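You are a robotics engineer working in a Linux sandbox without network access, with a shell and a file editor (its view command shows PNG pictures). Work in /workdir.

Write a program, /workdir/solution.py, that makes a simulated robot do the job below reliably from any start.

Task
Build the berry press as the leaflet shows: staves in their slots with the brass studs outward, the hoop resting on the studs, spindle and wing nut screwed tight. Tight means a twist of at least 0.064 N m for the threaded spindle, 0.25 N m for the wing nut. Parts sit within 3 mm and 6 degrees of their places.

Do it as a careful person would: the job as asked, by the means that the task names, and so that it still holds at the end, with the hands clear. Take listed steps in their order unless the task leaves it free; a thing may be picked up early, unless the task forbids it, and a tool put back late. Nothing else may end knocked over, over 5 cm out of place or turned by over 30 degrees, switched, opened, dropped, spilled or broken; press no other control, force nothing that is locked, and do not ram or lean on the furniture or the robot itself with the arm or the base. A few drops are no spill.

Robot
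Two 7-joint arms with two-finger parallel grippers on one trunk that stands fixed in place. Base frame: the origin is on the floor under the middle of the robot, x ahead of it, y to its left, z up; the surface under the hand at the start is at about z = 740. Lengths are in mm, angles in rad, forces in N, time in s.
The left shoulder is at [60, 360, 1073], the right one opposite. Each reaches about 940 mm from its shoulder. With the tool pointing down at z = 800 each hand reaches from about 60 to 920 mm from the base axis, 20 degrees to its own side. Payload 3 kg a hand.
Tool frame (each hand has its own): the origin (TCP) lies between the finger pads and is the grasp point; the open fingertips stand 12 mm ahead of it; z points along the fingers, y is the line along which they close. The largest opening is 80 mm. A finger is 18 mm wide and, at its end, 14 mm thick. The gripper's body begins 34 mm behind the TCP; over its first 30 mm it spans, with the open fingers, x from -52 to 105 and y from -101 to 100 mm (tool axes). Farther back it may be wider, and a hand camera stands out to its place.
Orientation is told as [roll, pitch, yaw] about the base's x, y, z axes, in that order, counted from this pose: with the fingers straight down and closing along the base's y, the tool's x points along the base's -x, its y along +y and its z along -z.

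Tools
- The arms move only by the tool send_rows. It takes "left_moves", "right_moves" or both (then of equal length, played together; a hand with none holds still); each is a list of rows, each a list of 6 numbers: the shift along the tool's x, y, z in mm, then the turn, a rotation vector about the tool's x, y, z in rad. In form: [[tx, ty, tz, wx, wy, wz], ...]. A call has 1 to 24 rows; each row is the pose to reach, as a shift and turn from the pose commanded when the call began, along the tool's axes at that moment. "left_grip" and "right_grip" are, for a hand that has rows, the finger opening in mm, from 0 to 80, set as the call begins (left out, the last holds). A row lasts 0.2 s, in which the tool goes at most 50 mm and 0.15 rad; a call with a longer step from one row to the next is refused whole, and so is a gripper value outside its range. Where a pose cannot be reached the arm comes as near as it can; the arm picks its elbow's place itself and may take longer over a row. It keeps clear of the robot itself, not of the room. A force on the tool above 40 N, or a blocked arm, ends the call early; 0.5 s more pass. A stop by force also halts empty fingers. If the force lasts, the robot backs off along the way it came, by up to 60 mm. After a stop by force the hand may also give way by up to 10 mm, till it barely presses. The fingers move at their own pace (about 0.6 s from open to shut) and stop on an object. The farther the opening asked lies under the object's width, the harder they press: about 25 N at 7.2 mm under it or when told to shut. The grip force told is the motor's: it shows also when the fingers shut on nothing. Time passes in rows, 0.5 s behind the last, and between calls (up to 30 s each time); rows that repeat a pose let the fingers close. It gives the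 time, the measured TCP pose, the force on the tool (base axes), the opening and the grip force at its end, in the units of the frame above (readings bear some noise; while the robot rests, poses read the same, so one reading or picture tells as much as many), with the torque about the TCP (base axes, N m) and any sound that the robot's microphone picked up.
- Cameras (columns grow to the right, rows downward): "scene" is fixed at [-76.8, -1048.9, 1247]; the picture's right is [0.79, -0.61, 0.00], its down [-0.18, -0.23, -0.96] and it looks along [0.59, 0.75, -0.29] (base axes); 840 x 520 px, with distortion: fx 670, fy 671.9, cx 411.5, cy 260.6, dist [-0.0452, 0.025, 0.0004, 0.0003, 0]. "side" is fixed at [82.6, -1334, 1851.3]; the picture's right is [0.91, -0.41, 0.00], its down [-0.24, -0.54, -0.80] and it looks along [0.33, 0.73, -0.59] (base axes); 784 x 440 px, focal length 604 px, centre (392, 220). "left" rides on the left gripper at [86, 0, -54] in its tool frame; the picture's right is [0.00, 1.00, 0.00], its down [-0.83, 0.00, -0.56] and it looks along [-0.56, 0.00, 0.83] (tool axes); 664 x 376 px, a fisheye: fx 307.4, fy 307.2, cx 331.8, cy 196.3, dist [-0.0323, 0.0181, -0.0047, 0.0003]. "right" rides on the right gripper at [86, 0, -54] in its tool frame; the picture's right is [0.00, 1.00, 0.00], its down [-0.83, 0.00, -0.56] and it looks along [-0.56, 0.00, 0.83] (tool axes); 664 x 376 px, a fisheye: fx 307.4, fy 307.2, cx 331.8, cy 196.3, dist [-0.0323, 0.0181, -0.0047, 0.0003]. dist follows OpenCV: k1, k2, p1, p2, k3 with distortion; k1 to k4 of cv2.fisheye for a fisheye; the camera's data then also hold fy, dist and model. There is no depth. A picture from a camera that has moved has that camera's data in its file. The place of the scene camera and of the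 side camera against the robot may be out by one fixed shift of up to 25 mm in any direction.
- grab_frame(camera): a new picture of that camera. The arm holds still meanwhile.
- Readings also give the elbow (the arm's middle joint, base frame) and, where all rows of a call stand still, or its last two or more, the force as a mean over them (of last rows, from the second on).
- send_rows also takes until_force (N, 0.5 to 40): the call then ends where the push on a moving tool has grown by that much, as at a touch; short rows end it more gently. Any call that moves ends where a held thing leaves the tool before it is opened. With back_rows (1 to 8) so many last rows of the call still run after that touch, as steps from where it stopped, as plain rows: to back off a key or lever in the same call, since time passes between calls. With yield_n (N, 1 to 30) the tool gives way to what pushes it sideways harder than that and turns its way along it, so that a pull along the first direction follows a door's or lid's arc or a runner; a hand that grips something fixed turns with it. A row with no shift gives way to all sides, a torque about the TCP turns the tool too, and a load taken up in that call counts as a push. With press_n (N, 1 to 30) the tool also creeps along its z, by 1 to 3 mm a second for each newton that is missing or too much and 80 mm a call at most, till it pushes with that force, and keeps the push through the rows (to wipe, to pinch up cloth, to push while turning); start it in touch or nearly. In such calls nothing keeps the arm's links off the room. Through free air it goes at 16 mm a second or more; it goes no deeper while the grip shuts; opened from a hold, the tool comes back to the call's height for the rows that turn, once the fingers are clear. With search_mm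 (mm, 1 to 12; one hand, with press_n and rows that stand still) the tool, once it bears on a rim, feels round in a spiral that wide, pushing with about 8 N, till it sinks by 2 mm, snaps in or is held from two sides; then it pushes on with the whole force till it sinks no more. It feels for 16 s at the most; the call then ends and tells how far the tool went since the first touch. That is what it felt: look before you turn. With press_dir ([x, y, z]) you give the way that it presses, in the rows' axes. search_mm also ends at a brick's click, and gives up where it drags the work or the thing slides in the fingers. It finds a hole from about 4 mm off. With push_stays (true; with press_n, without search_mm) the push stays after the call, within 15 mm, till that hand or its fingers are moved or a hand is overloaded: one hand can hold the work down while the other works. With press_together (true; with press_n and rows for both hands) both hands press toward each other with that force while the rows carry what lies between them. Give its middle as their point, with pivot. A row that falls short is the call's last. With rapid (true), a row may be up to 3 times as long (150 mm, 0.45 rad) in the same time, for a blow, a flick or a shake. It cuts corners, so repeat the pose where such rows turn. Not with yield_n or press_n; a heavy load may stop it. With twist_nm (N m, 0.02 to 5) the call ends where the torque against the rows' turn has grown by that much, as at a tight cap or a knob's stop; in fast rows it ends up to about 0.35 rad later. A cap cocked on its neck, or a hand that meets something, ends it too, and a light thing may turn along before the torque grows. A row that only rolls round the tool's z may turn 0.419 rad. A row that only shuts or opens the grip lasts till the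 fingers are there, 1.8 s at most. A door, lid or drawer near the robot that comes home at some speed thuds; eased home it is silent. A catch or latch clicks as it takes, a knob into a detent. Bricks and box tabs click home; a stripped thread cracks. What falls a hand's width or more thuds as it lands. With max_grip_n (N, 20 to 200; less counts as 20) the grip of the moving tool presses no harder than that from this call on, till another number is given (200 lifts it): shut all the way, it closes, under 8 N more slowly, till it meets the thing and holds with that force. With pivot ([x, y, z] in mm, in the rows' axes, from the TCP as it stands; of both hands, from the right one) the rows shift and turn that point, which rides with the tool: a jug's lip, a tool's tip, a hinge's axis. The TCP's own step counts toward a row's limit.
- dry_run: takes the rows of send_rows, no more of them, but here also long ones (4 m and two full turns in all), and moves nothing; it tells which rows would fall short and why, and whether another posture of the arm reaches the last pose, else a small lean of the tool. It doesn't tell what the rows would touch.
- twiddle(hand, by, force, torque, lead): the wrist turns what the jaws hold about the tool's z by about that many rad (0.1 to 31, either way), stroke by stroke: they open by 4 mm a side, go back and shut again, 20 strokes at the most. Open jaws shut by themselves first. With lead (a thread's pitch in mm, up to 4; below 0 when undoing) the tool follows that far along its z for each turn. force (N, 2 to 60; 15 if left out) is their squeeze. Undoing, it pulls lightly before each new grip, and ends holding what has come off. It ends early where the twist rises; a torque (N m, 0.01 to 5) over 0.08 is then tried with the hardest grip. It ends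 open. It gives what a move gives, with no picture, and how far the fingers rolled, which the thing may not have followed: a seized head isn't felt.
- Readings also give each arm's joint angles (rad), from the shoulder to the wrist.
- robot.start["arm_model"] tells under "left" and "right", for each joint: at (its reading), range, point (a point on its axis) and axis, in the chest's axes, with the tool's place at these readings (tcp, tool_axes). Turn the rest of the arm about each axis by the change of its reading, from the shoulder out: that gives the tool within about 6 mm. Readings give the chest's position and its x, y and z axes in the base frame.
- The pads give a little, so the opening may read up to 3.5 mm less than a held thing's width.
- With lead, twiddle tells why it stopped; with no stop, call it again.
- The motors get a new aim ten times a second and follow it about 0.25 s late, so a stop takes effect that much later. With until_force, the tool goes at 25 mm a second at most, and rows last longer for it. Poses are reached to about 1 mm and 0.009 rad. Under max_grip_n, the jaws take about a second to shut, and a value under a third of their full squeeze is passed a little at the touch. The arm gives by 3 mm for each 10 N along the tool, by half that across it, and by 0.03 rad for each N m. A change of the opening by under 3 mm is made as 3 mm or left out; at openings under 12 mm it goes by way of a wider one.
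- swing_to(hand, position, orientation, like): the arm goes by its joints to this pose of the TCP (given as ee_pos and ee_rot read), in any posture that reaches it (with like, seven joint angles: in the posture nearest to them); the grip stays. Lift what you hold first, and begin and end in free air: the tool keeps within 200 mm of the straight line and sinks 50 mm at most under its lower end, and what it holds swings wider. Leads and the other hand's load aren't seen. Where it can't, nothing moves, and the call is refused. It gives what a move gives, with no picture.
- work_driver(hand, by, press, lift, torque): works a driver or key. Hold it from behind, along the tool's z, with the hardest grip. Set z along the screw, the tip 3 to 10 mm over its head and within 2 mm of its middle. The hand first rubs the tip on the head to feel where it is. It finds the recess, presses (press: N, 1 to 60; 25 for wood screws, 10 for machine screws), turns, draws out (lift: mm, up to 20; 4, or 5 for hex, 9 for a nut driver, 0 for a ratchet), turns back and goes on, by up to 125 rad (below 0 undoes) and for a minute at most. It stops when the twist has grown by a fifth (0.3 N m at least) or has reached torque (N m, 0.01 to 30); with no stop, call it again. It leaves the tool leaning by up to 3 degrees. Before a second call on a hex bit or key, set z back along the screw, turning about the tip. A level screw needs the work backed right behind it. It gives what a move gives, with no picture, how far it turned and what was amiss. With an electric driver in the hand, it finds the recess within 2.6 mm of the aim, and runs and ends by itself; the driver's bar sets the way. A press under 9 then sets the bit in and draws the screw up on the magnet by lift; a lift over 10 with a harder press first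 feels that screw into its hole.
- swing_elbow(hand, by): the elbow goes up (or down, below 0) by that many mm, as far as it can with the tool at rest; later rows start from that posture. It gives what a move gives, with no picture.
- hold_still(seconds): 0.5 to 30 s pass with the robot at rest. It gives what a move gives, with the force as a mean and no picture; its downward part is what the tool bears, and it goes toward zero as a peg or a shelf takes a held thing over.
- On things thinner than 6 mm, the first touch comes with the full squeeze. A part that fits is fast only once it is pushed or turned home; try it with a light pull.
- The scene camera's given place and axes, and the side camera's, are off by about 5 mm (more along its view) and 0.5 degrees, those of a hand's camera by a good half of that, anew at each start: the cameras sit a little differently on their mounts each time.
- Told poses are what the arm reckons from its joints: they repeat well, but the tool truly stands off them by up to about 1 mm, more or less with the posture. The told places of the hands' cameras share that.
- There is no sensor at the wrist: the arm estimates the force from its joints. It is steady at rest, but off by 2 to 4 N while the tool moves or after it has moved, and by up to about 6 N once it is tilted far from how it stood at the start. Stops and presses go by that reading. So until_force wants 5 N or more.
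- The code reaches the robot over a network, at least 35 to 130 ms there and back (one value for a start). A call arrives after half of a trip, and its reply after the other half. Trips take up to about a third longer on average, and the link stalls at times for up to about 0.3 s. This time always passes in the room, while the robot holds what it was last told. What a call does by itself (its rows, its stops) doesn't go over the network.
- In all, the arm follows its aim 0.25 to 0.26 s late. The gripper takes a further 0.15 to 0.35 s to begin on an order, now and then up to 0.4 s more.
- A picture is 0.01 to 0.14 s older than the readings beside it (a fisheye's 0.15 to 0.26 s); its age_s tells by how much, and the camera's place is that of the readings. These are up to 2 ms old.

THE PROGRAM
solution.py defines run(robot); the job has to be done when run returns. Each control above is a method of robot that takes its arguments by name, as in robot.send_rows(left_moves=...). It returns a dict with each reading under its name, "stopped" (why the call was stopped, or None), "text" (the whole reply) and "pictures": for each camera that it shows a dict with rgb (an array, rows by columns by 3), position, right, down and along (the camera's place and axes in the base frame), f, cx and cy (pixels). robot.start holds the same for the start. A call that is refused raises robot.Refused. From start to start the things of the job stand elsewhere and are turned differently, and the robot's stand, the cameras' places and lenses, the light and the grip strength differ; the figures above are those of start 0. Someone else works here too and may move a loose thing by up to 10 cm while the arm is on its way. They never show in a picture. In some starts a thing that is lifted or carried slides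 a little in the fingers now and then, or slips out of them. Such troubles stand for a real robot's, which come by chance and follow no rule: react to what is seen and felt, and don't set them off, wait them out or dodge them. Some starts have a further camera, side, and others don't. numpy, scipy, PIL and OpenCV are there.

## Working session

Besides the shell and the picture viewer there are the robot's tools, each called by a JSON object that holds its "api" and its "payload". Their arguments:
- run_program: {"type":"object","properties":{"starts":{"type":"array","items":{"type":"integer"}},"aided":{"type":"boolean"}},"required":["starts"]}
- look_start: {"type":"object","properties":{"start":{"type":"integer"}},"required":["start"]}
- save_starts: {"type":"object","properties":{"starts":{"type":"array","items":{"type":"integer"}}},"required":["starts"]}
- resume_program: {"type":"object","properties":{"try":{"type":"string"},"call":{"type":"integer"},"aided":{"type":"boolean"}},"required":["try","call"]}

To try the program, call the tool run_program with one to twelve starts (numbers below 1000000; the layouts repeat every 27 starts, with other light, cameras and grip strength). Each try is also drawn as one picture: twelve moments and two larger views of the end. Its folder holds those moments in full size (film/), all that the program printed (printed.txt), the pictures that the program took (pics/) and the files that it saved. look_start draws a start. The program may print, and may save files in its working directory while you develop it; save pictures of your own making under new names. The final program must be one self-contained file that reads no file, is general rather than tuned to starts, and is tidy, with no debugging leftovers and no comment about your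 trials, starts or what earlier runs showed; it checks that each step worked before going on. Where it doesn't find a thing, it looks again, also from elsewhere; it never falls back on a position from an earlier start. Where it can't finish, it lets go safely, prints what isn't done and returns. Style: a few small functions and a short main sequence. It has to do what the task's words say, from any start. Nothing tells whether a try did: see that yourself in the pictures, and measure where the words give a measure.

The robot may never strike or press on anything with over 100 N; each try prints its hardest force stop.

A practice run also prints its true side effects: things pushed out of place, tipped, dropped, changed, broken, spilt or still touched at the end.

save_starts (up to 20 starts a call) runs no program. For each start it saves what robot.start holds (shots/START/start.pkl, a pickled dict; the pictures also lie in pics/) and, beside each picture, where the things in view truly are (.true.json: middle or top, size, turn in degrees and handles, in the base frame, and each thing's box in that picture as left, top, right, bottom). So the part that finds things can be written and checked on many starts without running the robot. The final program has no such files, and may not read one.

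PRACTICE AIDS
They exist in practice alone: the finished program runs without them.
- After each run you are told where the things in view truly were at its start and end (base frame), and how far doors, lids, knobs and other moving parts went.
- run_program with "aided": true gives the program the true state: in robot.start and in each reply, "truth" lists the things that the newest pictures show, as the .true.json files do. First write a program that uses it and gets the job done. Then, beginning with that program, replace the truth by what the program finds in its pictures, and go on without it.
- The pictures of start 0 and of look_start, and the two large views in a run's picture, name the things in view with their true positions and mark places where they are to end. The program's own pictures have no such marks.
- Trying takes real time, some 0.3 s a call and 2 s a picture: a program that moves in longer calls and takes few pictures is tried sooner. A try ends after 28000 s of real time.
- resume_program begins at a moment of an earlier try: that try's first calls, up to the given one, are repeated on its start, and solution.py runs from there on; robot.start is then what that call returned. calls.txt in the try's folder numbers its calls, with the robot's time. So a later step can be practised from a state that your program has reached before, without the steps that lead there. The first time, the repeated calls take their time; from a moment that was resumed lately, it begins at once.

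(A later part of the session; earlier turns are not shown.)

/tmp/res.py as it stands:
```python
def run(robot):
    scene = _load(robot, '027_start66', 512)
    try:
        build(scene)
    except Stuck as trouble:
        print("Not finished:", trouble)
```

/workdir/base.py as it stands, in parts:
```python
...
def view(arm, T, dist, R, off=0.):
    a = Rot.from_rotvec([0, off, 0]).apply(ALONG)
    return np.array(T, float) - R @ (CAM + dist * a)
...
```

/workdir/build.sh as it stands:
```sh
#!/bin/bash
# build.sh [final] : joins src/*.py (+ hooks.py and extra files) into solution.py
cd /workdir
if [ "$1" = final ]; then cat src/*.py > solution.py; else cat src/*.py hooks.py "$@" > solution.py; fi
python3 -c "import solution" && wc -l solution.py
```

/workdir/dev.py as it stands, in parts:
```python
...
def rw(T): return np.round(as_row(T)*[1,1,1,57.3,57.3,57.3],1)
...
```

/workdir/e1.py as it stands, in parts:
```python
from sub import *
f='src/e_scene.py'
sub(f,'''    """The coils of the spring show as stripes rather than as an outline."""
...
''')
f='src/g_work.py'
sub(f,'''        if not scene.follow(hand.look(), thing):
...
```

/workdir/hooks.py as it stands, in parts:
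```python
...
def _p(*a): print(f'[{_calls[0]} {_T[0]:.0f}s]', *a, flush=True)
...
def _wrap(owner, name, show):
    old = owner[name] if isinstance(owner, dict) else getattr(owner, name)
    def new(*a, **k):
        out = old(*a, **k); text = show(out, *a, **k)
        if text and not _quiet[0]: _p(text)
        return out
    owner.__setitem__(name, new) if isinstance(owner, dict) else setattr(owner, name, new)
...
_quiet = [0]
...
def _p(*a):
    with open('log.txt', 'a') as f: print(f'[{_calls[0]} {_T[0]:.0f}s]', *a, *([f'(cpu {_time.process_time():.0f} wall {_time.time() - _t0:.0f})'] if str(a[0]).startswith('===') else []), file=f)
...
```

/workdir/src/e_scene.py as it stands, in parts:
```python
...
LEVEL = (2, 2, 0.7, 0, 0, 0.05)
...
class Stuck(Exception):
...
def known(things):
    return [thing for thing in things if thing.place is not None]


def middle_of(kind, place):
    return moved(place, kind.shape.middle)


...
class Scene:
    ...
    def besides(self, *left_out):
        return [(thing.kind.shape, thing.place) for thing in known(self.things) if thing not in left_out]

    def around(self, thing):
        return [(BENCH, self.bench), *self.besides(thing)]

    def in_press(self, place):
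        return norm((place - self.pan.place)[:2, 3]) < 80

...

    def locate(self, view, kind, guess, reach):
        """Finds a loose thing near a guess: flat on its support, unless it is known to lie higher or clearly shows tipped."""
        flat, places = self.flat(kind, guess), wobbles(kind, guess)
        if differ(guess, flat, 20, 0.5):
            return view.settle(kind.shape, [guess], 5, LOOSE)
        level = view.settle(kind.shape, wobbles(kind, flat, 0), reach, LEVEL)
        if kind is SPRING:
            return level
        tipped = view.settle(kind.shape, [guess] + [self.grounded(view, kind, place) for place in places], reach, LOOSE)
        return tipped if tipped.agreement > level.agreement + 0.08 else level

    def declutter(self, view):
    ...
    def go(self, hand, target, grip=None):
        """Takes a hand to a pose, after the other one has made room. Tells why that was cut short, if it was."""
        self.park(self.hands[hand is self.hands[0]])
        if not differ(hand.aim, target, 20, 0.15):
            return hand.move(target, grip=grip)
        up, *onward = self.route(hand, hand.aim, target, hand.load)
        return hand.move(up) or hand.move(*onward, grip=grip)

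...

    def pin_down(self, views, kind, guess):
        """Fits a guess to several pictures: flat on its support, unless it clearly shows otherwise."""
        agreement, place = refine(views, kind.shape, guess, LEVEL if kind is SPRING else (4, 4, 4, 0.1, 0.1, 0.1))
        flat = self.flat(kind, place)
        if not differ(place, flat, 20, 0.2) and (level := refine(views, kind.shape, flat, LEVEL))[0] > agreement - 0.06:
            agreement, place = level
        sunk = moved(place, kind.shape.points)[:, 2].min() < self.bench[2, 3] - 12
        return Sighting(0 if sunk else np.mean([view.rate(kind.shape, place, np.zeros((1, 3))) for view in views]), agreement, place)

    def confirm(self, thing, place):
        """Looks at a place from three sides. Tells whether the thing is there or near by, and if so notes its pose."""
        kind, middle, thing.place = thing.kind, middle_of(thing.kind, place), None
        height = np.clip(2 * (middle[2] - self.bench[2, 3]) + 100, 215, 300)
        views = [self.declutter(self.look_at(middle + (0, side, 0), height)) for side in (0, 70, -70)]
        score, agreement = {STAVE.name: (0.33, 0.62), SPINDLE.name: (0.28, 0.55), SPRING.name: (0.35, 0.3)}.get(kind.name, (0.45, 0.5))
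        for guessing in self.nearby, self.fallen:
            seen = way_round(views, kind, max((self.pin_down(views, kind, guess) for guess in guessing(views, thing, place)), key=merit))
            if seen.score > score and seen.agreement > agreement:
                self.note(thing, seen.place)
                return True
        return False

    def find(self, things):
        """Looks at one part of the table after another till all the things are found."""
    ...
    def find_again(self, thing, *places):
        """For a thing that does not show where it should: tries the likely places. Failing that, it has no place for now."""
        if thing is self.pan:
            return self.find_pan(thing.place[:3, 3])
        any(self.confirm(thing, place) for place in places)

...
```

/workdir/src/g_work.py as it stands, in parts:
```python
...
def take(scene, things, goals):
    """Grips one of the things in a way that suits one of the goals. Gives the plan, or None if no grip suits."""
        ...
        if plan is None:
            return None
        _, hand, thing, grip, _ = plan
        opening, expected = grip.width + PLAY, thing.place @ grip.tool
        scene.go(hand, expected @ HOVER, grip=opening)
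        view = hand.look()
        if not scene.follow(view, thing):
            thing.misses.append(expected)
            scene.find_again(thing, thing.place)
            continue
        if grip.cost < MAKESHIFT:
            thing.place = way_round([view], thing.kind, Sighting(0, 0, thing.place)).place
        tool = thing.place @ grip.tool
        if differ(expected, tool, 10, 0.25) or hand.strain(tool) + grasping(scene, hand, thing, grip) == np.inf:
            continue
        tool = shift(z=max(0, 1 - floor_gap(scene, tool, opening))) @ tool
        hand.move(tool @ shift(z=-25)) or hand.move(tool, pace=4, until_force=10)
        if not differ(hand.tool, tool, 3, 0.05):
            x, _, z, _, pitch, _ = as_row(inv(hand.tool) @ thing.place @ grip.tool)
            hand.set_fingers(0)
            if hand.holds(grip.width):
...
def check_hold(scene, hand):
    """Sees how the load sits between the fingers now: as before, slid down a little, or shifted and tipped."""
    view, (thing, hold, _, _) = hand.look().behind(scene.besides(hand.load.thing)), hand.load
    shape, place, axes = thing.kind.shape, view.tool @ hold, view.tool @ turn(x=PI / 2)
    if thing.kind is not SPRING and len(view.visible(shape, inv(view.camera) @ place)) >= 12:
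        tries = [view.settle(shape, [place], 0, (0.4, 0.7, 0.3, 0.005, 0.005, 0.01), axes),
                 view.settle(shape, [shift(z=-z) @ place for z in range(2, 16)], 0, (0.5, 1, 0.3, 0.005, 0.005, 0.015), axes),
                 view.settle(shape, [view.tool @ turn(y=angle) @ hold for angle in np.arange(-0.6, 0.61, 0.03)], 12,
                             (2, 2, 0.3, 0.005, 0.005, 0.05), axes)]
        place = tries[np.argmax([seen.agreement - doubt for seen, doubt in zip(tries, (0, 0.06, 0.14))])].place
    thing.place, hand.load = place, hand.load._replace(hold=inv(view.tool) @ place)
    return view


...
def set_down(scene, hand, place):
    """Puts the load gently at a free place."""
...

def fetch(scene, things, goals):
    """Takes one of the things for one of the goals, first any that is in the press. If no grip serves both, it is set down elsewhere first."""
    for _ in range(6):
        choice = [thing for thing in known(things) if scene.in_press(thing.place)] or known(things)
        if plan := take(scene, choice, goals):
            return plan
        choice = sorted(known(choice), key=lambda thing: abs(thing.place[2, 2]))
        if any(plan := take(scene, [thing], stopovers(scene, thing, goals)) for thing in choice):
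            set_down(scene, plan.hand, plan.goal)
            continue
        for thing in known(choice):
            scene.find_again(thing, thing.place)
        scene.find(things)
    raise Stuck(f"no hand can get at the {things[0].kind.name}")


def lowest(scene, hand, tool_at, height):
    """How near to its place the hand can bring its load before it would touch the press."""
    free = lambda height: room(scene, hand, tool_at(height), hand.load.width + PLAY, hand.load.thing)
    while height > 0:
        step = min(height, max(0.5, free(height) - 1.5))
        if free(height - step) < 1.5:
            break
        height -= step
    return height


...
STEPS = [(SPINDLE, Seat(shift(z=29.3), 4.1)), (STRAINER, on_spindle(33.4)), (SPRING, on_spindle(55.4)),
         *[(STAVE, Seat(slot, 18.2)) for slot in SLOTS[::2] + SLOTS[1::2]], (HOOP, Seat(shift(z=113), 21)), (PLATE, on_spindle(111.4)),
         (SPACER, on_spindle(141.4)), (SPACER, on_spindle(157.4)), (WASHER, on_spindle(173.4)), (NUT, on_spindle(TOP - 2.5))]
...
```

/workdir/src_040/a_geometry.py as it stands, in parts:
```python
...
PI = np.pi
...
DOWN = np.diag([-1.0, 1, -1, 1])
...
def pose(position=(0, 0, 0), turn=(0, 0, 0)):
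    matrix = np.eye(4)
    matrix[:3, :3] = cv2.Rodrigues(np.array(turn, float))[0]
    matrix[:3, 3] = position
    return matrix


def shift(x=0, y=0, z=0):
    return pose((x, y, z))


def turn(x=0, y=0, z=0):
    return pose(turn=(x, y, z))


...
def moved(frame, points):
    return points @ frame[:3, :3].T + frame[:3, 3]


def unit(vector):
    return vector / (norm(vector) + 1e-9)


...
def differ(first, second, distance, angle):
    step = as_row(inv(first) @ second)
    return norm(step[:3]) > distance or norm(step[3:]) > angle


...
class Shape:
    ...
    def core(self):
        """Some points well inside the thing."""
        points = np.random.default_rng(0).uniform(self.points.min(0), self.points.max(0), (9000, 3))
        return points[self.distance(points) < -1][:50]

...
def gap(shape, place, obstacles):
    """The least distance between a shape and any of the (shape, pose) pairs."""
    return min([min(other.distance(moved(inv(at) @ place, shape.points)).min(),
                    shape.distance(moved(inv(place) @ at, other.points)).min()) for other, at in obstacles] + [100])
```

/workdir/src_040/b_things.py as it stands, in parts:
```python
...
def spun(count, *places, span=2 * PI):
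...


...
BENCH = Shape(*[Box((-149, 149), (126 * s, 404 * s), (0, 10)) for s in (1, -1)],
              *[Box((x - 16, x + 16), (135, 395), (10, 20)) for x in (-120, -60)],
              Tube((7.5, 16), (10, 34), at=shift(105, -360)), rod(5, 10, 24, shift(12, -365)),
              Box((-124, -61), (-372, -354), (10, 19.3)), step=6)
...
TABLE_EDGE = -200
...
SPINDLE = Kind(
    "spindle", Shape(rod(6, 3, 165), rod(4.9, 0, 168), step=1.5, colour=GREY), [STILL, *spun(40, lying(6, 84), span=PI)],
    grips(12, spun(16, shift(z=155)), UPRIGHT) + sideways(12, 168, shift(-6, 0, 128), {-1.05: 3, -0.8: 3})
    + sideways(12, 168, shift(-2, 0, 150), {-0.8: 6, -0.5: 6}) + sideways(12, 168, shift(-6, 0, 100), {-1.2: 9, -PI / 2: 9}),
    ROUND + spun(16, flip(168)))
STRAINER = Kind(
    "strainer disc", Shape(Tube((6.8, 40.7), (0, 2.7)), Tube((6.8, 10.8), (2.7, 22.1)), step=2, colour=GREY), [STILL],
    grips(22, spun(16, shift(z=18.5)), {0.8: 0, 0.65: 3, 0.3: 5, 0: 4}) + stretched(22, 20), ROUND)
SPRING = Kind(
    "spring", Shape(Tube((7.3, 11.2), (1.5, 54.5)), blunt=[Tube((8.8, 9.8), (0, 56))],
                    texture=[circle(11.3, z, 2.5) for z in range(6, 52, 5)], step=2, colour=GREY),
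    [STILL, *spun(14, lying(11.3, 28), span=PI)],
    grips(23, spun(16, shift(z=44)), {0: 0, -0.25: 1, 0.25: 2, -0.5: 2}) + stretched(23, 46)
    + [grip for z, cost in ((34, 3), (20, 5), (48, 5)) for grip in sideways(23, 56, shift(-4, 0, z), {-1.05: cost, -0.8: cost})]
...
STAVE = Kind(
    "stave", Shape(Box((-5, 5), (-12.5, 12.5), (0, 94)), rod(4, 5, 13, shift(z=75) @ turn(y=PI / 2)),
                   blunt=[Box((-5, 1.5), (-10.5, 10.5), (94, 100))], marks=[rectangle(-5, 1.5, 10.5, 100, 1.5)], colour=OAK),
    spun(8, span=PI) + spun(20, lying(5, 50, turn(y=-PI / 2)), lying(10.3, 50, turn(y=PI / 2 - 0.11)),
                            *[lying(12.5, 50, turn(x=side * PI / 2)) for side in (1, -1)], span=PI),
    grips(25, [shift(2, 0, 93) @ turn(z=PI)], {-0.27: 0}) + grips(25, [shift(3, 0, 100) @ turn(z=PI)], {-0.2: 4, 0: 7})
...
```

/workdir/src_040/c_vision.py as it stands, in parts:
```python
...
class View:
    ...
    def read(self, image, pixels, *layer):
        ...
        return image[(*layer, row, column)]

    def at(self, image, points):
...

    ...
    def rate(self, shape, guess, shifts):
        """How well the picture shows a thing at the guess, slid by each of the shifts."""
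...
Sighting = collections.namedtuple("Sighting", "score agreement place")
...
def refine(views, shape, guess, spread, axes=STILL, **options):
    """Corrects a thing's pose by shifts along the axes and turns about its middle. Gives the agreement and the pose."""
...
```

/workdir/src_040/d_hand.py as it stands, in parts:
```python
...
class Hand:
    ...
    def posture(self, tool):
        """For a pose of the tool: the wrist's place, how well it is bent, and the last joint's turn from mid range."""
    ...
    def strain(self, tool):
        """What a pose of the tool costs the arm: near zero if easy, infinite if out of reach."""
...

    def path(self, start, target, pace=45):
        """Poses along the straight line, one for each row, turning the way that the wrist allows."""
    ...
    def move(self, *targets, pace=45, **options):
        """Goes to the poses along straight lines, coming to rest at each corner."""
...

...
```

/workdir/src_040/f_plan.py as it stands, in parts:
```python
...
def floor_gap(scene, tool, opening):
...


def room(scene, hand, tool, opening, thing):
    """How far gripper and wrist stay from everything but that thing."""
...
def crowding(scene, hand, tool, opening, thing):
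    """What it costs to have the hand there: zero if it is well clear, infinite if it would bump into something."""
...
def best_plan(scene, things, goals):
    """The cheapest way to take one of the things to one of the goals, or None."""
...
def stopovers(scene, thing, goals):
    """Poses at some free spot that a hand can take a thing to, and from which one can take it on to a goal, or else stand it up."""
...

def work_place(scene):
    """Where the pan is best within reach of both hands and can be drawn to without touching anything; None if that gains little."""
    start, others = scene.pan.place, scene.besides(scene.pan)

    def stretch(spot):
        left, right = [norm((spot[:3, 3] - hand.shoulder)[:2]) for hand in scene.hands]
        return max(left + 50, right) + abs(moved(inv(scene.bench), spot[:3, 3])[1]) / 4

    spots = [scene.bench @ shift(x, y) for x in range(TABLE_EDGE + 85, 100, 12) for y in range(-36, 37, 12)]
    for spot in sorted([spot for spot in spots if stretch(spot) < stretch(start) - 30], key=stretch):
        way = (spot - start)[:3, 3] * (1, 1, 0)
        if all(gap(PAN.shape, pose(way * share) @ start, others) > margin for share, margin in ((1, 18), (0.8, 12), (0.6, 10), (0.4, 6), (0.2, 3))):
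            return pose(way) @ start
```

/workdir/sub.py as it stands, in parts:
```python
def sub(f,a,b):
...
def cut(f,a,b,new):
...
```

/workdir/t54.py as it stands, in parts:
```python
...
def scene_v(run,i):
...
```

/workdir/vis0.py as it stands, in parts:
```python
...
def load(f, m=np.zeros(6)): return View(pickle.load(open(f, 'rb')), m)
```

View /workdir/v/a.png

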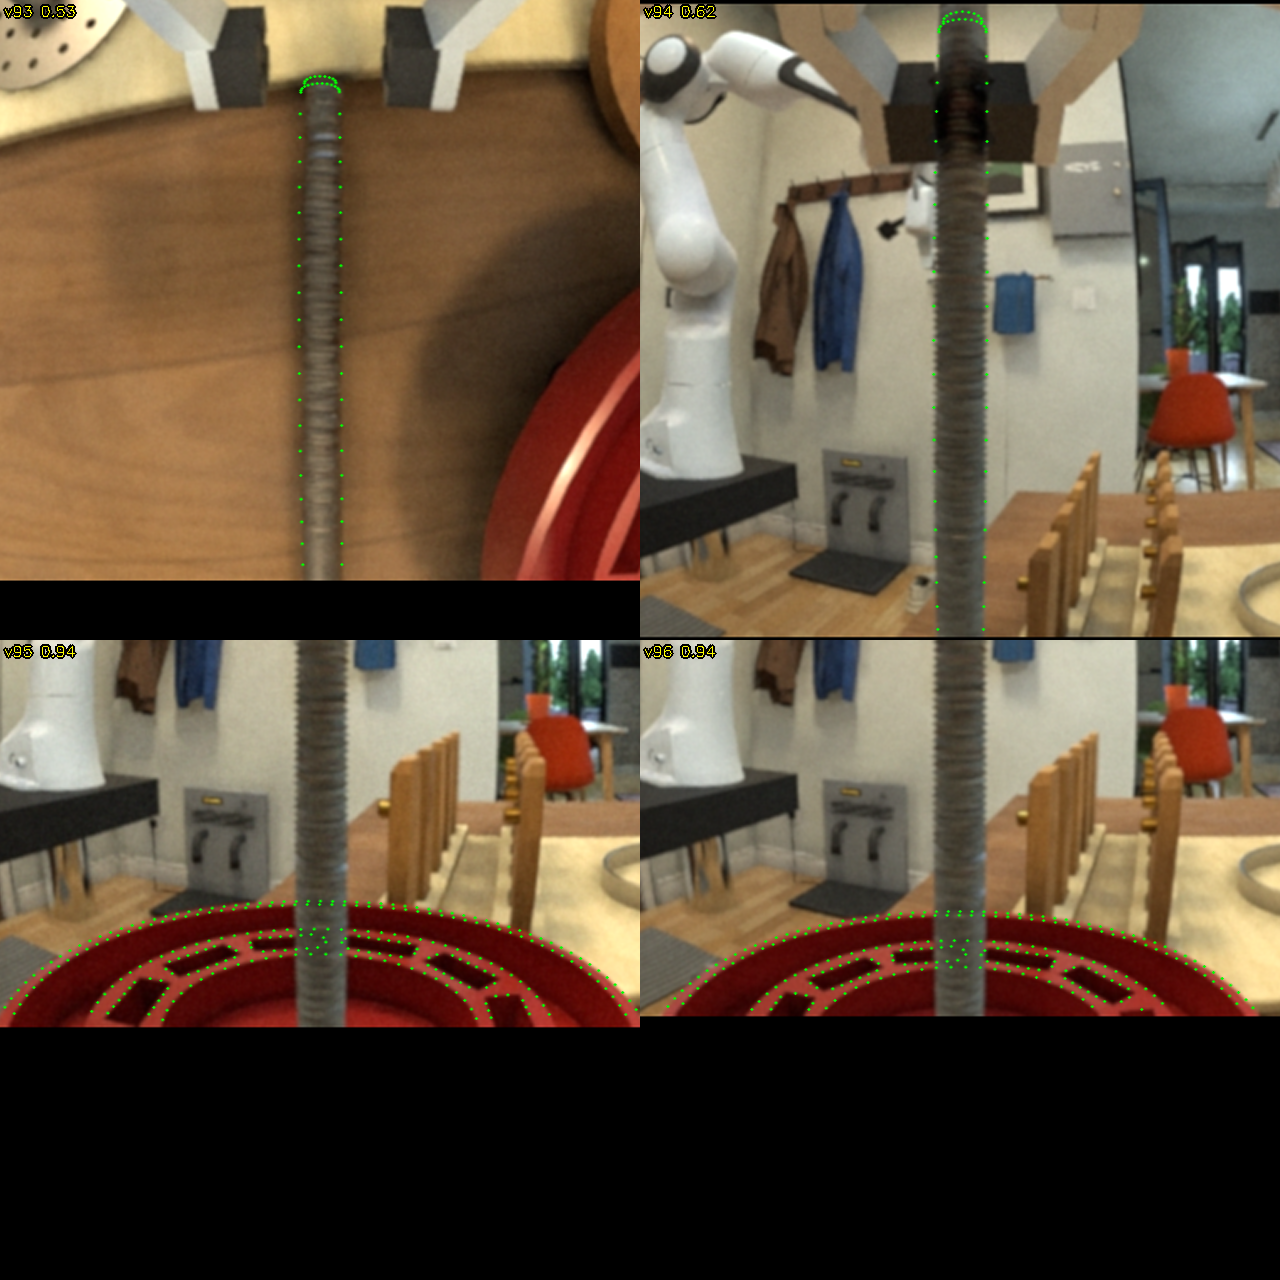

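```bash
cd /workdir; cat > e2.py <<'E'
from sub import *
f='src/e_scene.py'
sub(f,'''    def locate(self, view, kind, guess, reach):''','''    def likelier(self, kind, level, tipped):
        """A thing lies flat unless it clearly shows tipped, and not sunk into the table."""
        sunk = moved(tipped.place, kind.shape.points)[:, 2].min() < self.bench[2, 3] - 6
        return tipped if tipped.agreement > level.agreement + 0.08 and not sunk else level

    def locate(self, view, kind, guess, reach):''')
sub(f,'''        """Finds a loose thing near a guess: flat on its support, unless it is known to lie higher or clearly shows tipped."""''','''        """Finds a loose thing near a guess in one picture."""''')
sub(f,'''        return tipped if tipped.agreement > level.agreement + 0.08 else level
''','''        return self.likelier(kind, level, tipped)
''')
cut(f,'    def pin_down(','    def confirm(','''    def pin_down(self, views, kind, guess):
        """Fits a guess to several pictures."""
        def fitted(start, spread):
            agreement, place = refine(views, kind.shape, start, spread)
            return Sighting(np.mean([view.rate(kind.shape, place, np.zeros((1, 3))) for view in views]), agreement, place)

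        seen = fitted(guess, LEVEL if kind is SPRING else (4, 4, 4, 0.1, 0.1, 0.1))
        flat = self.flat(kind, seen.place)
        return seen if differ(seen.place, flat, 20, 0.2) else self.likelier(kind, fitted(flat, LEVEL), seen)

''')
sub(f,'SPINDLE.name: (0.28, 0.55)','SPINDLE.name: (0.3, 0.5)')
f='src/g_work.py'
sub(f,'''    thing.place, hand.load = place, hand.load._replace''','''    if thing.kind is SPINDLE and not view.at(view.field, place[:3, 3]):  # with its end out of the picture, no slide can be told
        place = place @ shift(z=(inv(hold)[2, 3] - (inv(place) @ view.tool)[2, 3]) * -1)
    thing.place, hand.load = place, hand.load._replace''')
sub(f,'''(inv(hold)[2, 3] - (inv(place) @ view.tool)[2, 3]) * -1''','''(inv(place) @ view.tool - inv(hold))[2, 3]''')
E
cat sub.py; python3 e2.py; grep -n "def confirm" -B14 -A3 src/e_scene.py; python3 t61.py
```

```text
def sub(f,a,b):
    f='/workdir/'+f; s=open(f).read(); assert s.count(a)==1,(f,a,s.count(a)); open(f,'w').write(s.replace(a,b))
def cut(f,a,b,new):
    f='/workdir/'+f; s=open(f).read(); i=s.index(a); j=s.index(b,i+1) if b else len(s); open(f,'w').write(s[:i]+new+s[j:])
219-        found = [(*view.behind([]).scan(kind.shape, [spot @ rest for rest in kind.rests], 30)[0], view) for view in views for spot in spots]
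220-        views = [view.behind(self.around(thing)) for view in views]
221-        return [place for _, guess, view in sorted(found, key=lambda entry: -entry[0])[:6] for place in triangulate(views, view, kind, guess)]
222-
223-    def pin_down(self, views, kind, guess):
224-        """Fits a guess to several pictures."""
225-        def fitted(start, spread):
226-            agreement, place = refine(views, kind.shape, start, spread)
227-            return Sighting(np.mean([view.rate(kind.shape, place, np.zeros((1, 3))) for view in views]), agreement, place)
228-
229-        seen = fitted(guess, LEVEL if kind is SPRING else (4, 4, 4, 0.1, 0.1, 0.1))
230-        flat = self.flat(kind, seen.place)
231-        return seen if differ(seen.place, flat, 20, 0.2) else self.likelier(kind, fitted(flat, LEVEL), seen)
232-
233:    def confirm(self, thing, place):
234-        """Looks at a place from three sides. Tells whether the thing is there or near by, and if so notes its pose."""
235-        kind, middle, thing.place = thing.kind, middle_of(thing.kind, place), None
236-        height = np.clip(2 * (middle[2] - self.bench[2, 3]) + 100, 215, 300)
18 True (array([ 766., -201.,  746.]), array([0.04, 0.97, 0.24]))
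26 True (array([ 766., -198.,  748.]), array([0.18, 0.98, 0.02]))
29 True (array([ 767., -198.,  747.]), array([0.17, 0.98, 0.04]))
32 True (array([ 766., -198.,  748.]), array([0.18, 0.98, 0.02]))
35 True (array([ 765., -197.,  750.]), array([0.17, 0.98, 0.03]))
38 True (array([ 765., -198.,  749.]), array([0.18, 0.98, 0.02]))
42 True (array([ 764., -200.,  751.]), array([0.16, 0.99, 0.06]))
46 True (array([ 764., -200.,  751.]), array([0.16, 0.98, 0.06]))
41 (np.float64(0.42956419237384397), np.float64(0.42638522298206816)) [ 766.8 -198.8  744.6] [0.17 0.99 0.  ]
45 (np.float64(0.40802250556382025), np.float64(0.4770834801298007)) [ 767.1 -200.1  744.7] [0.17 0.99 0.  ]
49 (np.float64(0.41649204736076456), np.float64(0.5323206249613366)) [ 767.2 -198.6  744.7] [0.18 0.98 0.  ]
```

```bash
cd /workdir; cat > e3.py <<'E'
from sub import *
f='src/e_scene.py'
sub(f,'differ(seen.place, flat, 20, 0.2) else','differ(seen.place, flat, 20, 0.5) else')
f='src/f_plan.py'
sub(f,'''def work_place(scene):''','''def slides(scene, thing):
    """Level shifts along which a thing meets nothing new and after which a hand can grip it, the best first."""
    kind, start, found = thing.kind, thing.place, []
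    clearance = lambda place: min(BENCH.distance(moved(inv(scene.bench) @ place, kind.shape.points) + (0, 0, 3)).min(),
                                  gap(kind.shape, place, scene.besides(thing)))
    least = min(clearance(start), 2) - 1
    for angle in around(12):
        for distance in range(10, 131, 10):
            way = distance * np.array([np.cos(angle), np.sin(angle), 0])
            x, y, _ = moved(inv(scene.bench), middle_of(kind, start) + way)
            if clearance(pose(way) @ start) < least or not TABLE_EDGE + 50 < x < 230 or abs(y) > 520:
                break
            if distance % 40 == 10 and distance > 10:
                thing.place = scene.flat(kind, pose(way) @ start)
                plan = best_plan(scene, [thing], [thing.place])
                found += [(plan.cost + distance / 30, way)] if plan else []
    thing.place = start
    return [way for _, way in sorted(found, key=lambda pair: pair[0])]


def touches(scene, thing):
    """Pairs of a hand and a pose in which its shut fingertips can press on a thing, the best first."""
    middle = middle_of(thing.kind, thing.place)
    options = [(hand.strain(tool) + 2 * abs(lean) + norm((point - middle)[:2]) / 8, hand, tool)
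               for point in moved(thing.place, thing.kind.shape.core[:20]) for twist in spun(12) for lean in (0, 0.4, -0.4, 0.8)
               for tool in [pose(point + (0, 0, 4 + 9 * abs(lean))) @ twist @ turn(y=lean) @ DOWN @ shift(z=-11)] for hand in scene.hands]
    options = sorted([option for option in options if option[0] < np.inf], key=lambda option: option[0])
    clear = ((hand, tool) for _, hand, tool in options if max(crowding(scene, hand, at, 0, thing) for at in (tool, shift(z=40) @ tool)) < 3)
    return list(itertools.islice(clear, 30))


def work_place(scene):''')
f='src/g_work.py'
sub(f,'''def fetch(scene, things, goals):''','''def shove(scene, thing):
    """Draws a thing that no grip can take to where one can, with the shut fingertips pressed on it. Tells whether there was a way."""
    for way, (hand, tool) in itertools.product(slides(scene, thing), touches(scene, thing)):
        if all(hand.strain(at) + crowding(scene, hand, at, 0, thing) < np.inf for at in hand.path(tool, pose(way) @ tool, 20)):
            scene.go(hand, shift(z=40) @ tool, grip=0)
            hand.move(shift(z=-6) @ tool, pace=4, until_force=6)
            hand.move(pose(way) @ hand.aim, pace=6, press_n=7, press_dir=(-hand.aim[2, :3]).tolist())
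            hand.move(shift(z=50) @ hand.aim)
            hand.aim = hand.tool
            scene.find_again(thing, pose(way) @ thing.place, thing.place)
            return True
    return False


def fetch(scene, things, goals):''')
sub(f,'''If no grip serves both, it is set down elsewhere first."""
    for _ in range(6):''','''If no grip serves both, it is moved elsewhere first."""
    for _ in range(9):''')
sub(f,'''            scene.find_again(thing, thing.place)
        scene.find(things)
''','''            scene.find_again(thing, thing.place)
        scene.find(things)
        if not best_plan(scene, choice, goals) and not any(shove(scene, thing) for thing in choice if not scene.in_press(thing.place)) and choice:
            break
''')
E
python3 e3.py; python3 t61.py | head -2; cat > t63.py <<'E'
from t54 import *
def lastv(run): return int(sorted(glob.glob(f'runs/{run}/view*.pkl'))[-1][-7:-4])
for run in sys.argv[1:]:
    i=lastv(run)
    while True:
        sc,v,d=scene_v(run,i)
        if all(t.place is not None for t in sc.things): break
        i-=1
    kind=STEPS[len(sc.fitted)][0] if '231' in run else STAVE
    for t in [t for t in sc.things if t.kind is kind and t not in sc.fitted]:
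        t0=time.time(); S=slides(sc,t); t1=time.time(); T=touches(sc,t); t2=time.time()
        print(run,i,kind.name,np.round(middle_of(kind,t.place)),np.round(t.place[:3,2],2),'pan',np.round(sc.pan.place[:2,3]),len(S),np.round(S[:4]).tolist(),len(T),'%.0f %.0f s'%(t1-t0,t2-t1))
        for way,(hand,tool) in itertools.product(S,T):
            if all(hand.strain(at) + crowding(sc, hand, at, 0, t) < np.inf for at in hand.path(tool, pose(way) @ tool, 20)):
                print('   ',np.round(way),hand.side,np.round(tool[:3,3]),np.round(tool[:3,2],2),'%.0f s'%(time.time()-t2)); break
E
python3 t63.py 040_start222 039_start223 040_start236 040_start231
```

```text
18 True (array([ 763., -201.,  751.]), array([0.15, 0.99, 0.07]))
26 True (array([ 766., -198.,  748.]), array([0.18, 0.98, 0.02]))
040_start222 94 stave [644.  79. 836.] [-0.   -0.01  1.  ] pan [642.  23.] 15 [[25.0, 43.0, 0.0], [0.0, 50.0, 0.0], [-25.0, 43.0, 0.0], [43.0, 25.0, 0.0]] 30 4 14 s
    [25. 43.  0.] right [643.  78. 879.] [ 0.  0. -1.] 0 s
040_start222 94 stave [773. 107. 750.] [-0.79  0.61 -0.03] pan [642.  23.] 11 [[-45.0, 78.0, 0.0], [-65.0, 113.0, 0.0], [0.0, 50.0, 0.0], [50.0, 0.0, 0.0]] 30 2 2 s
    [-45.  78.   0.] left [767. 109. 769.] [ 0.  0. -1.] 0 s
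039_start223 95 stave [768.  61. 755.] [ 0.6  -0.79 -0.13] pan [640. -17.] 1 [[-0.0, -130.0, 0.0]] 30 1 4 s
039_start223 95 stave [640.  39. 835.] [ 0.   -0.01  1.  ] pan [640. -17.] 14 [[25.0, 43.0, 0.0], [-25.0, 43.0, 0.0], [0.0, 50.0, 0.0], [43.0, 25.0, 0.0]] 30 4 16 s
    [25. 43.  0.] right [639.  39. 878.] [ 0.  0. -1.] 0 s
040_start236 127 stave [760. 300. 757.] [ 0.79 -0.6   0.1 ] pan [628. 166.] 4 [[43.0, -25.0, 0.0], [45.0, -78.0, 0.0], [65.0, -113.0, 0.0], [-0.0, -130.0, 0.0]] 30 1 1 s
    [ 43. -25.   0.] left [766. 298. 777.] [ 0.  0. -1.] 0 s
040_start236 127 stave [742. 351. 758.] [ 0.9  -0.44  0.02] pan [628. 166.] 6 [[-65.0, 113.0, 0.0], [-78.0, 45.0, 0.0], [0.0, 130.0, 0.0], [45.0, 78.0, 0.0]] 30 1 3 s
    [-65. 113.   0.] left [737. 357. 764.] [ 0.  0. -1.] 0 s
040_start231 47 strainer disc [ 900. -204.  758.] [0.22 0.   0.98] pan [622. -21.] 9 [[-0.0, -50.0, 0.0], [25.0, -43.0, 0.0], [-0.0, -90.0, 0.0], [0.0, 90.0, 0.0]] 30 1 0 s
    [ -0. -50.   0.] right [ 889. -208.  780.] [ 0.62 -0.36 -0.7 ] 0 s
```

```bash
cd /workdir; cat > e4.py <<'E'
from sub import *
f='src/f_plan.py'
cut(f,'def slides(','def touches(','''def slides(scene, thing):
    """Shifts along which a thing meets nothing new and after which a hand can grip it, the best first. A tipped thing may ride up its edge."""
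    kind, start, found = thing.kind, thing.place, []
    clearance = lambda place: min(BENCH.distance(moved(inv(scene.bench) @ place, kind.shape.points) + (0, 0, 3)).min(),
                                  gap(kind.shape, place, scene.besides(thing)))
    least, slope = min(clearance(start), 2) - 1, (scene.flat(kind, start) @ inv(start))[2, :2]
    for level in np.c_[np.cos(around(12)), np.sin(around(12))]:
        for distance in range(10, 131, 10):
            way = distance * np.r_[level, max(0, -slope @ level)]
            x, y, _ = moved(inv(scene.bench), middle_of(kind, start) + way)
            if clearance(pose(way) @ start) < least or not TABLE_EDGE + 50 < x < 230 or abs(y) > 520:
                break
            if distance in (30, 60, 90, 130):
                thing.place = scene.flat(kind, pose(way) @ start)
                plan = best_plan(scene, [thing], [thing.place])
                found += [(plan.cost + distance / 30, way)] if plan else []
    thing.place = start
    return [way for _, way in sorted(found, key=lambda pair: pair[0])]


''')
E
python3 e4.py; sed -i 's/and t not in sc.fitted\]:/and t not in sc.fitted and not sc.in_press(t.place)]:/' t63.py; python3 t63.py 040_start222 039_start223 040_start236 040_start231; grep -n "strainer\|STOPOV" runs/040_start231/log.txt | cut -c1-170 | sed -n 1,24p; grep -i strainer runs/040_start231/printed.txt | cut -c1-300
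```

```text
040_start222 94 stave [773. 107. 750.] [-0.79  0.61 -0.03] pan [642.  23.] 16 [[-45.0, 78.0, 0.0], [-65.0, 113.0, 0.0], [0.0, 30.0, 0.0], [0.0, 60.0, 0.0]] 30 5 2 s
    [-45.  78.   0.] left [767. 109. 769.] [ 0.  0. -1.] 0 s
039_start223 95 stave [768.  61. 755.] [ 0.6  -0.79 -0.13] pan [640. -17.] 5 [[0.0, 60.0, 9.0], [15.0, 26.0, 4.0], [0.0, 30.0, 5.0], [-0.0, -130.0, 0.0]] 30 2 3 s
    [ 0. 60.  9.] left [767.  69. 763.] [ 0.  0. -1.] 0 s
040_start236 127 stave [760. 300. 757.] [ 0.79 -0.6   0.1 ] pan [628. 166.] 8 [[52.0, -30.0, 0.0], [26.0, -15.0, 0.0], [15.0, -26.0, 0.0], [45.0, -78.0, 0.0]] 30 1 1 s
    [ 52. -30.   0.] left [766. 298. 777.] [ 0.  0. -1.] 0 s
040_start236 127 stave [742. 351. 758.] [ 0.9  -0.44  0.02] pan [628. 166.] 8 [[-65.0, 113.0, 0.0], [-78.0, 45.0, 0.0], [0.0, 130.0, 0.0], [45.0, 78.0, 0.0]] 30 1 3 s
    [-65. 113.   0.] left [737. 357. 764.] [ 0.  0. -1.] 0 s
040_start231 47 strainer disc [ 900. -204.  758.] [0.22 0.   0.98] pan [622. -21.] 35 [[-30.0, 0.0, 6.0], [-26.0, -15.0, 6.0], [-26.0, 15.0, 6.0], [-15.0, -26.0, 3.0]] 30 4 0 s
    [-30.   0.   6.] right [ 889. -208.  780.] [ 0.62 -0.36 -0.7 ] 0 s
15:[50 94s]   search v13 strainer disc 0.61 0.74 [ 897.7 -203.8  745.9   -0.1   12.7   -4.6]
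57:[208 426s] === strainer disc (cpu 55 wall 625)
58:[208 426s] plan strainer disc right cost 2.2 at [ 898. -204.  746.] lean 0.58>0.80 wound 1.7>0.2
59:[212 433s]   follow v42 strainer disc True 0.29/0.79 [ 895.7 -204.4  748.3] tilt 13 d [-2.4 -0.8  1.9 -0.6  0.2 -0.2]
64:[230 455s]   CONFIRM v43 strainer disc True 0.64 0.69 [ 897. -204.  760.] axis [ 0.21 -0.01  0.98] from [ 898. -204.  759.]
65:[234 459s]   follow v46 strainer disc True 0.32/0.74 [ 897.2 -204.3  747.2] tilt 12 d [ 2.4 -0.1 -1.9 -0.4  0.6  2.4]
66:[234 459s] plan strainer disc right cost 2.2 at [ 897. -204.  747.] lean 0.58>0.80 wound 1.8>0.2
67:[239 469s]   follow v47 strainer disc False 0.04/0.05 [ 897.2 -204.3  747.2] tilt 12 d [ 0.  0.  0.  0.  0. -0.]
68:[252 485s]   CONFIRM v48 strainer disc True 0.62 0.77 [ 959. -186.  751.] axis [-0.01  0.    1.  ] from [ 900. -204.  758.]
69:[252 485s] plan strainer disc NONE
70:[252 485s]   STOPOVERS 0 None cpu 0
71:[252 485s] plan strainer disc NONE
72:[264 518s]   CONFIRM v51 strainer disc True 0.62 0.75 [ 958. -186.  752.] axis [-0.01  0.    1.  ] from [ 959. -186.  751.]
73:[264 518s] plan strainer disc NONE
74:[264 518s]   STOPOVERS 0 None cpu 0
75:[264 518s] plan strainer disc NONE
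76:[276 529s]   CONFIRM v54 strainer disc True 0.63 0.74 [ 959. -186.  751.] axis [-0.01  0.    1.  ] from [ 958. -186.  752.]
77:[276 529s] plan strainer disc NONE
78:[276 529s]   STOPOVERS 0 None cpu 0
79:[276 529s] plan strainer disc NONE
80:[288 541s]   CONFIRM v57 strainer disc True 0.63 0.73 [ 961. -186.  750.] axis [-0.01 -0.    1.  ] from [ 959. -186.  751.]
81:[288 541s] plan strainer disc NONE
82:[288 541s]   STOPOVERS 0 None cpu 0
83:[288 541s] plan strainer disc NONE
Not finished: no hand can get at the strainer disc. Still to fit: 1 x strainer disc, 1 x spring, 1 x pressure plate, 2 x spacer, 1 x washer, 1 x wing nut
```

```bash
cd /workdir; cat res.sh; for r in 040_start222 039_start223 040_start236 040_start231; do ls runs/$r/state* | tail -3 | xargs -n1 basename | tr '\n' ' '; echo; grep -n "STOPOVERS 0" runs/$r/log.txt | head -2; done; cat > t64.py <<'E'
from t54 import *
sc,v,d=scene_v('040_start231',47); t=[t for t in sc.things if t.kind is STRAINER][0]; t.place=pose([959,-186,740])
S=slides(sc,t); T=touches(sc,t); print(np.round(S),len(T),rw(sc.bench))
for way,(hand,tool) in itertools.product(S,T):
    if all(hand.strain(at) + crowding(sc, hand, at, 0, t) < np.inf for at in hand.path(tool, pose(way) @ tool, 20)):
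        print('   ',np.round(way),hand.side,np.round(tool[:3,3]),np.round(tool[:3,2],2),hand.strain(tool)); break
E
python3 t64.py
```

```text
#!/bin/bash
# res.sh run call : builds a solution that resumes from that saved state
cd /workdir
cat > /tmp/res.py <<F
def run(robot):
    scene = _load(robot, '$1', $2)
    try:
        build(scene)
    except Stuck as trouble:
        print("Not finished:", trouble)
F
./build.sh /tmp/res.py $3
state452.pkl state480.pkl state505.pkl 
209:[505 948s]   STOPOVERS 0 None cpu 0
214:[517 961s]   STOPOVERS 0 None cpu 0
state488.pkl state514.pkl state539.pkl 
206:[539 986s]   STOPOVERS 0 None cpu 0
210:[552 1005s]   STOPOVERS 0 None cpu 0
state433.pkl state462.pkl state487.pkl 
214:[540 1012s]   STOPOVERS 0 None cpu 0
216:[540 1012s]   STOPOVERS 0 None cpu 0
state095.pkl state194.pkl state208.pkl 
70:[252 485s]   STOPOVERS 0 None cpu 0
74:[264 518s]   STOPOVERS 0 None cpu 0
[[-65. 113.   0.]
 [-26. -15.   0.]
 [-45.  78.   0.]] 0 [740.1 -50.7 739.7   0.    0.    0.1]
```

```bash
cd /workdir; cat > e5.py <<'E'
from sub import *
f='src/f_plan.py'
cut(f,'def touches(','def work_place(','''def touches(scene, thing):
    """Pairs of a hand and a pose in which its shut fingertips can press on a thing, the best first."""
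    middle, options = middle_of(thing.kind, thing.place), []
    for hand, angle, lean in itertools.product(scene.hands, around(12), (0, 0.4, -0.4, 0.65, 0.8)):
        x, y, _ = middle - hand.shoulder
        tips = shift(z=4 + 9 * abs(lean)) @ turn(z=np.arctan2(y, x) + angle) @ turn(y=-lean) @ DOWN @ shift(z=-11)
        options += [(hand.strain(pose(point) @ tips) + 2 * abs(lean) + norm((point - middle)[:2]) / 8, hand, pose(point) @ tips)
                    for point in moved(thing.place, thing.kind.shape.core)]
    options = sorted([option for option in options if option[0] < np.inf], key=lambda option: option[0])
    clear = ((hand, tool) for _, hand, tool in options if max(crowding(scene, hand, at, 0, thing) for at in (tool, shift(z=40) @ tool)) < 3)
    return list(itertools.islice(clear, 60))


''')
E
python3 e5.py; python3 t64.py;  python3 t63.py 040_start222 039_start223 040_start236 040_start231; python3 - <<'E'
exec(open('/workdir/dev.py').read())
T=turn(y=.8)@DOWN; print(T[:3,:3], moved(T,np.array([86,0,-54.])))
E
```

```text
[[-65. 113.   0.]
 [-26. -15.   0.]
 [-45.  78.   0.]] 0 [740.1 -50.7 739.7   0.    0.    0.1]
040_start222 94 stave [773. 107. 750.] [-0.79  0.61 -0.03] pan [642.  23.] 16 [[-45.0, 78.0, 0.0], [-65.0, 113.0, 0.0], [0.0, 30.0, 0.0], [0.0, 60.0, 0.0]] 60 5 5 s
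    [-45.  78.   0.] left [768. 108. 771.] [ 0.  0. -1.] 0 s
039_start223 95 stave [768.  61. 755.] [ 0.6  -0.79 -0.13] pan [640. -17.] 5 [[0.0, 60.0, 9.0], [15.0, 26.0, 4.0], [0.0, 30.0, 5.0], [-0.0, -130.0, 0.0]] 60 2 9 s
    [ 0. 60.  9.] left [769.  58. 763.] [ 0.  0. -1.] 0 s
040_start236 127 stave [760. 300. 757.] [ 0.79 -0.6   0.1 ] pan [628. 166.] 8 [[52.0, -30.0, 0.0], [26.0, -15.0, 0.0], [15.0, -26.0, 0.0], [45.0, -78.0, 0.0]] 60 1 1 s
    [ 52. -30.   0.] left [764. 299. 779.] [ 0.  0. -1.] 0 s
040_start236 127 stave [742. 351. 758.] [ 0.9  -0.44  0.02] pan [628. 166.] 8 [[-65.0, 113.0, 0.0], [-78.0, 45.0, 0.0], [0.0, 130.0, 0.0], [45.0, 78.0, 0.0]] 60 2 4 s
    [-65. 113.   0.] left [747. 352. 770.] [ 0.  0. -1.] 0 s
040_start231 47 strainer disc [ 900. -204.  758.] [0.22 0.   0.98] pan [622. -21.] 35 [[-30.0, 0.0, 6.0], [-26.0, -15.0, 6.0], [-26.0, 15.0, 6.0], [-15.0, -26.0, 3.0]] 60 5 2 s
    [-30.   0.   6.] right [ 888. -209.  787.] [ 0.46  0.39 -0.8 ] 0 s
[[-0.697  0.    -0.717]
 [ 0.     1.     0.   ]
 [ 0.717  0.    -0.697]] [-21.18    0.     99.315]
```

```bash
cd /workdir; sed -i 's/@ turn(y=-lean) @ DOWN @ shift(z=-11)/@ turn(y=lean) @ DOWN @ shift(z=-11)/' src/f_plan.py; python3 t64.py; cat >> t64.py <<'E'
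h=sc.hands[1]; x,y,_=middle_of(t.kind,t.place)-h.shoulder
for lean in (.4,.65,.8,.9):
  for r in (30,35,39):
    p=np.array([959,-186,741.4])-r*unit(np.array([x,y,0]))
    tool=pose(p)@shift(z=4+9*lean)@turn(z=np.arctan2(y,x)+PI)@turn(y=lean)@DOWN@shift(z=-11)
    print(lean,r,np.round(tool[:3,3]),round(norm(h.posture(tool)[0]-h.shoulder)),np.round(h.posture(tool)[1:],2),'floor %.1f room %.1f'%(floor_gap(sc,tool,0),room(sc,h,tool,0,t)))
E
python3 t64.py
```

```text
[[-65. 113.   0.]
 [-26. -15.   0.]
 [-45.  78.   0.]] 4 [740.1 -50.7 739.7   0.    0.    0.1]
    [-65. 113.   0.] right [ 921. -188.  760.] [ 0.68 -0.23 -0.7 ] 4.14459189443631
[[-65. 113.   0.]
 [-26. -15.   0.]
 [-45.  78.   0.]] 4 [740.1 -50.7 739.7   0.    0.    0.1]
    [-65. 113.   0.] right [ 921. -188.  760.] [ 0.68 -0.23 -0.7 ] 4.14459189443631
0.4 30 [ 925. -193.  759.] 737 [0.85 2.12] floor 5.8 room 73.8
0.4 35 [ 920. -193.  759.] 732 [0.85 2.12] floor 5.8 room 72.4
0.4 39 [ 917. -194.  759.] 728 [0.85 2.12] floor 5.8 room 71.5
0.65 30 [ 923. -193.  760.] 713 [0.61 2.12] floor 6.1 room 24.1
0.65 35 [ 918. -194.  760.] 708 [0.56 2.12] floor 6.1 room 24.0
0.65 39 [ 914. -195.  760.] 704 [0.54 2.12] floor 6.1 room 24.0
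0.8 30 [ 922. -193.  760.] 707 [0.32 2.12] floor 3.9 room -5.9
0.8 35 [ 917. -194.  760.] 702 [0.3  2.12] floor 3.9 room -6.2
0.8 39 [ 913. -195.  760.] 698 [0.28 2.12] floor 3.9 room -6.2
0.9 30 [ 921. -193.  760.] 707 [0.16 2.12] floor -2.7 room -27.5
0.9 35 [ 916. -194.  760.] 702 [0.14 2.12] floor -2.7 room -27.5
0.9 39 [ 912. -195.  760.] 698 [0.12 2.12] floor -2.7 room -27.3
```

```bash
cd /workdir; cat > e6.py <<'E'
from sub import *
f='src/g_work.py'
cut(f,'def fetch(','def lowest(','''def fetch(scene, things, goals):
    """Takes one of the things for one of the goals, first any that is in the press. If no grip serves both, it is moved elsewhere first."""
    looked_again = False
    for _ in range(9):
        choice = [thing for thing in known(things) if scene.in_press(thing.place)] or known(things)
        if plan := take(scene, choice, goals):
            return plan
        choice = sorted(known(choice), key=lambda thing: abs(thing.place[2, 2]))
        if any(plan := take(scene, [thing], stopovers(scene, thing, goals)) for thing in choice):
            set_down(scene, plan.hand, plan.goal)
        elif not (looked_again and any(shove(scene, thing) for thing in known(choice) if not scene.in_press(thing.place))):
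            for thing in known(choice):
                scene.find_again(thing, thing.place)
            scene.find(things)
            looked_again = True
    raise Stuck(f"no hand can get at the {things[0].kind.name}")


''')
sub('src/f_plan.py','plan.cost + distance / 30','plan.cost + distance / 20')
E
python3 e6.py; cat >> hooks.py <<'E'
_slides = slides
def slides(*a):
    _quiet[0] = 1; t = _time.process_time(); out = _slides(*a); _quiet[0] = 0; _p(f'  PUSH ways {len(out)} {np.round(out[:2]).tolist()} cpu {_time.process_time() - t:.0f}'); return out
_wrap(globals(), 'shove', lambda o, sc, t: f'  PUSHED {o} {None if t.place is None else np.round(middle_of(t.kind, t.place))}')
E
cat > /tmp/x.py <<'E'
_load0 = _load
def _load(robot, run, call):
    sc = _load0(robot, run, call); STEPS[:] = STEPS[:3]
    for h in sc.hands: h.aim = h.tool
    return sc
E
./res.sh 040_start231 208 /tmp/x.py; sed -n 250,254p runs/040_start231/calls.txt
```

```text
1552 solution.py
250 483.6 s send_rows
251 484.7 s hold_still
252 484.7 s grab_frame
253 508.5 s send_rows
254 509.9 s send_rows
```

{"api": "resume_program", "payload": {"try": "040_start231", "call": 252, "aided": true}}

```text
start 231: the program ran to its end; ended at 699 s after 108 calls; force stops 0; side effects: none; picture: runs/041_start231/film.png
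truly, at the start (base frame, mm): berry press pan middle [817.0, -39.0, 767.0], turned -93.0 degrees; oak stave middle [614.0, 319.0, 800.0], turned -90.0 degrees; oak stave middle [614.0, 267.0, 800.0], turned -90.0 degrees; oak stave middle [614.0, 215.0, 800.0], turned -90.0 degrees; oak stave middle [614.0, 163.0, 800.0], turned -90.0 degrees; oak stave middle [614.0, 111.0, 800.0], turned -90.0 degrees; oak stave middle [674.0, 319.0, 800.0], turned -90.0 degrees; oak stave middle [674.0, 267.0, 800.0], turned -90.0 degrees; oak stave middle [674.0, 215.0, 800.0], turned -90.0 degrees; oak stave middle [674.0, 163.0, 800.0], turned -90.0 degrees; oak stave middle [674.0, 111.0, 800.0], turned -90.0 degrees; steel hoop middle [800.0, 215.0, 758.0], turned -90.0 degrees; strainer disc middle [898.0, -204.0, 759.0], turned 156.0 degrees; return spring middle [591.0, -365.0, 778.0], turned 37.0 degrees; pressure plate middle [715.0, -232.0, 765.0], turned -90.0 degrees; dark spacer middle [823.0, -474.0, 753.0], turned -99.0 degrees
truly, at the end (base frame, mm): berry press pan middle [605.0, -20.0, 767.0], turned -94.0 degrees; oak stave middle [614.0, 319.0, 800.0], turned -90.0 degrees; oak stave middle [614.0, 267.0, 800.0], turned -90.0 degrees; oak stave middle [614.0, 215.0, 800.0], turned -90.0 degrees; oak stave middle [614.0, 163.0, 800.0], turned -90.0 degrees; oak stave middle [614.0, 111.0, 800.0], turned -90.0 degrees; oak stave middle [674.0, 319.0, 800.0], turned -90.0 degrees; oak stave middle [674.0, 267.0, 800.0], turned -90.0 degrees; oak stave middle [674.0, 215.0, 800.0], turned -90.0 degrees; oak stave middle [674.0, 163.0, 800.0], turned -90.0 degrees; oak stave middle [674.0, 111.0, 800.0], turned -90.0 degrees; steel hoop middle [800.0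, 215.0, 758.0], turned -90.0 degrees; strainer disc middle [621.0, -22.0, 785.0], turned 61.0 degrees; return spring middle [621.0, -21.0, 824.0], turned 21.0 degrees; pressure plate middle [715.0, -232.0, 765.0], turned -90.0 degrees; dark spacer middle [823.0, -474.0, 753.0], turned -99.0 degrees
```

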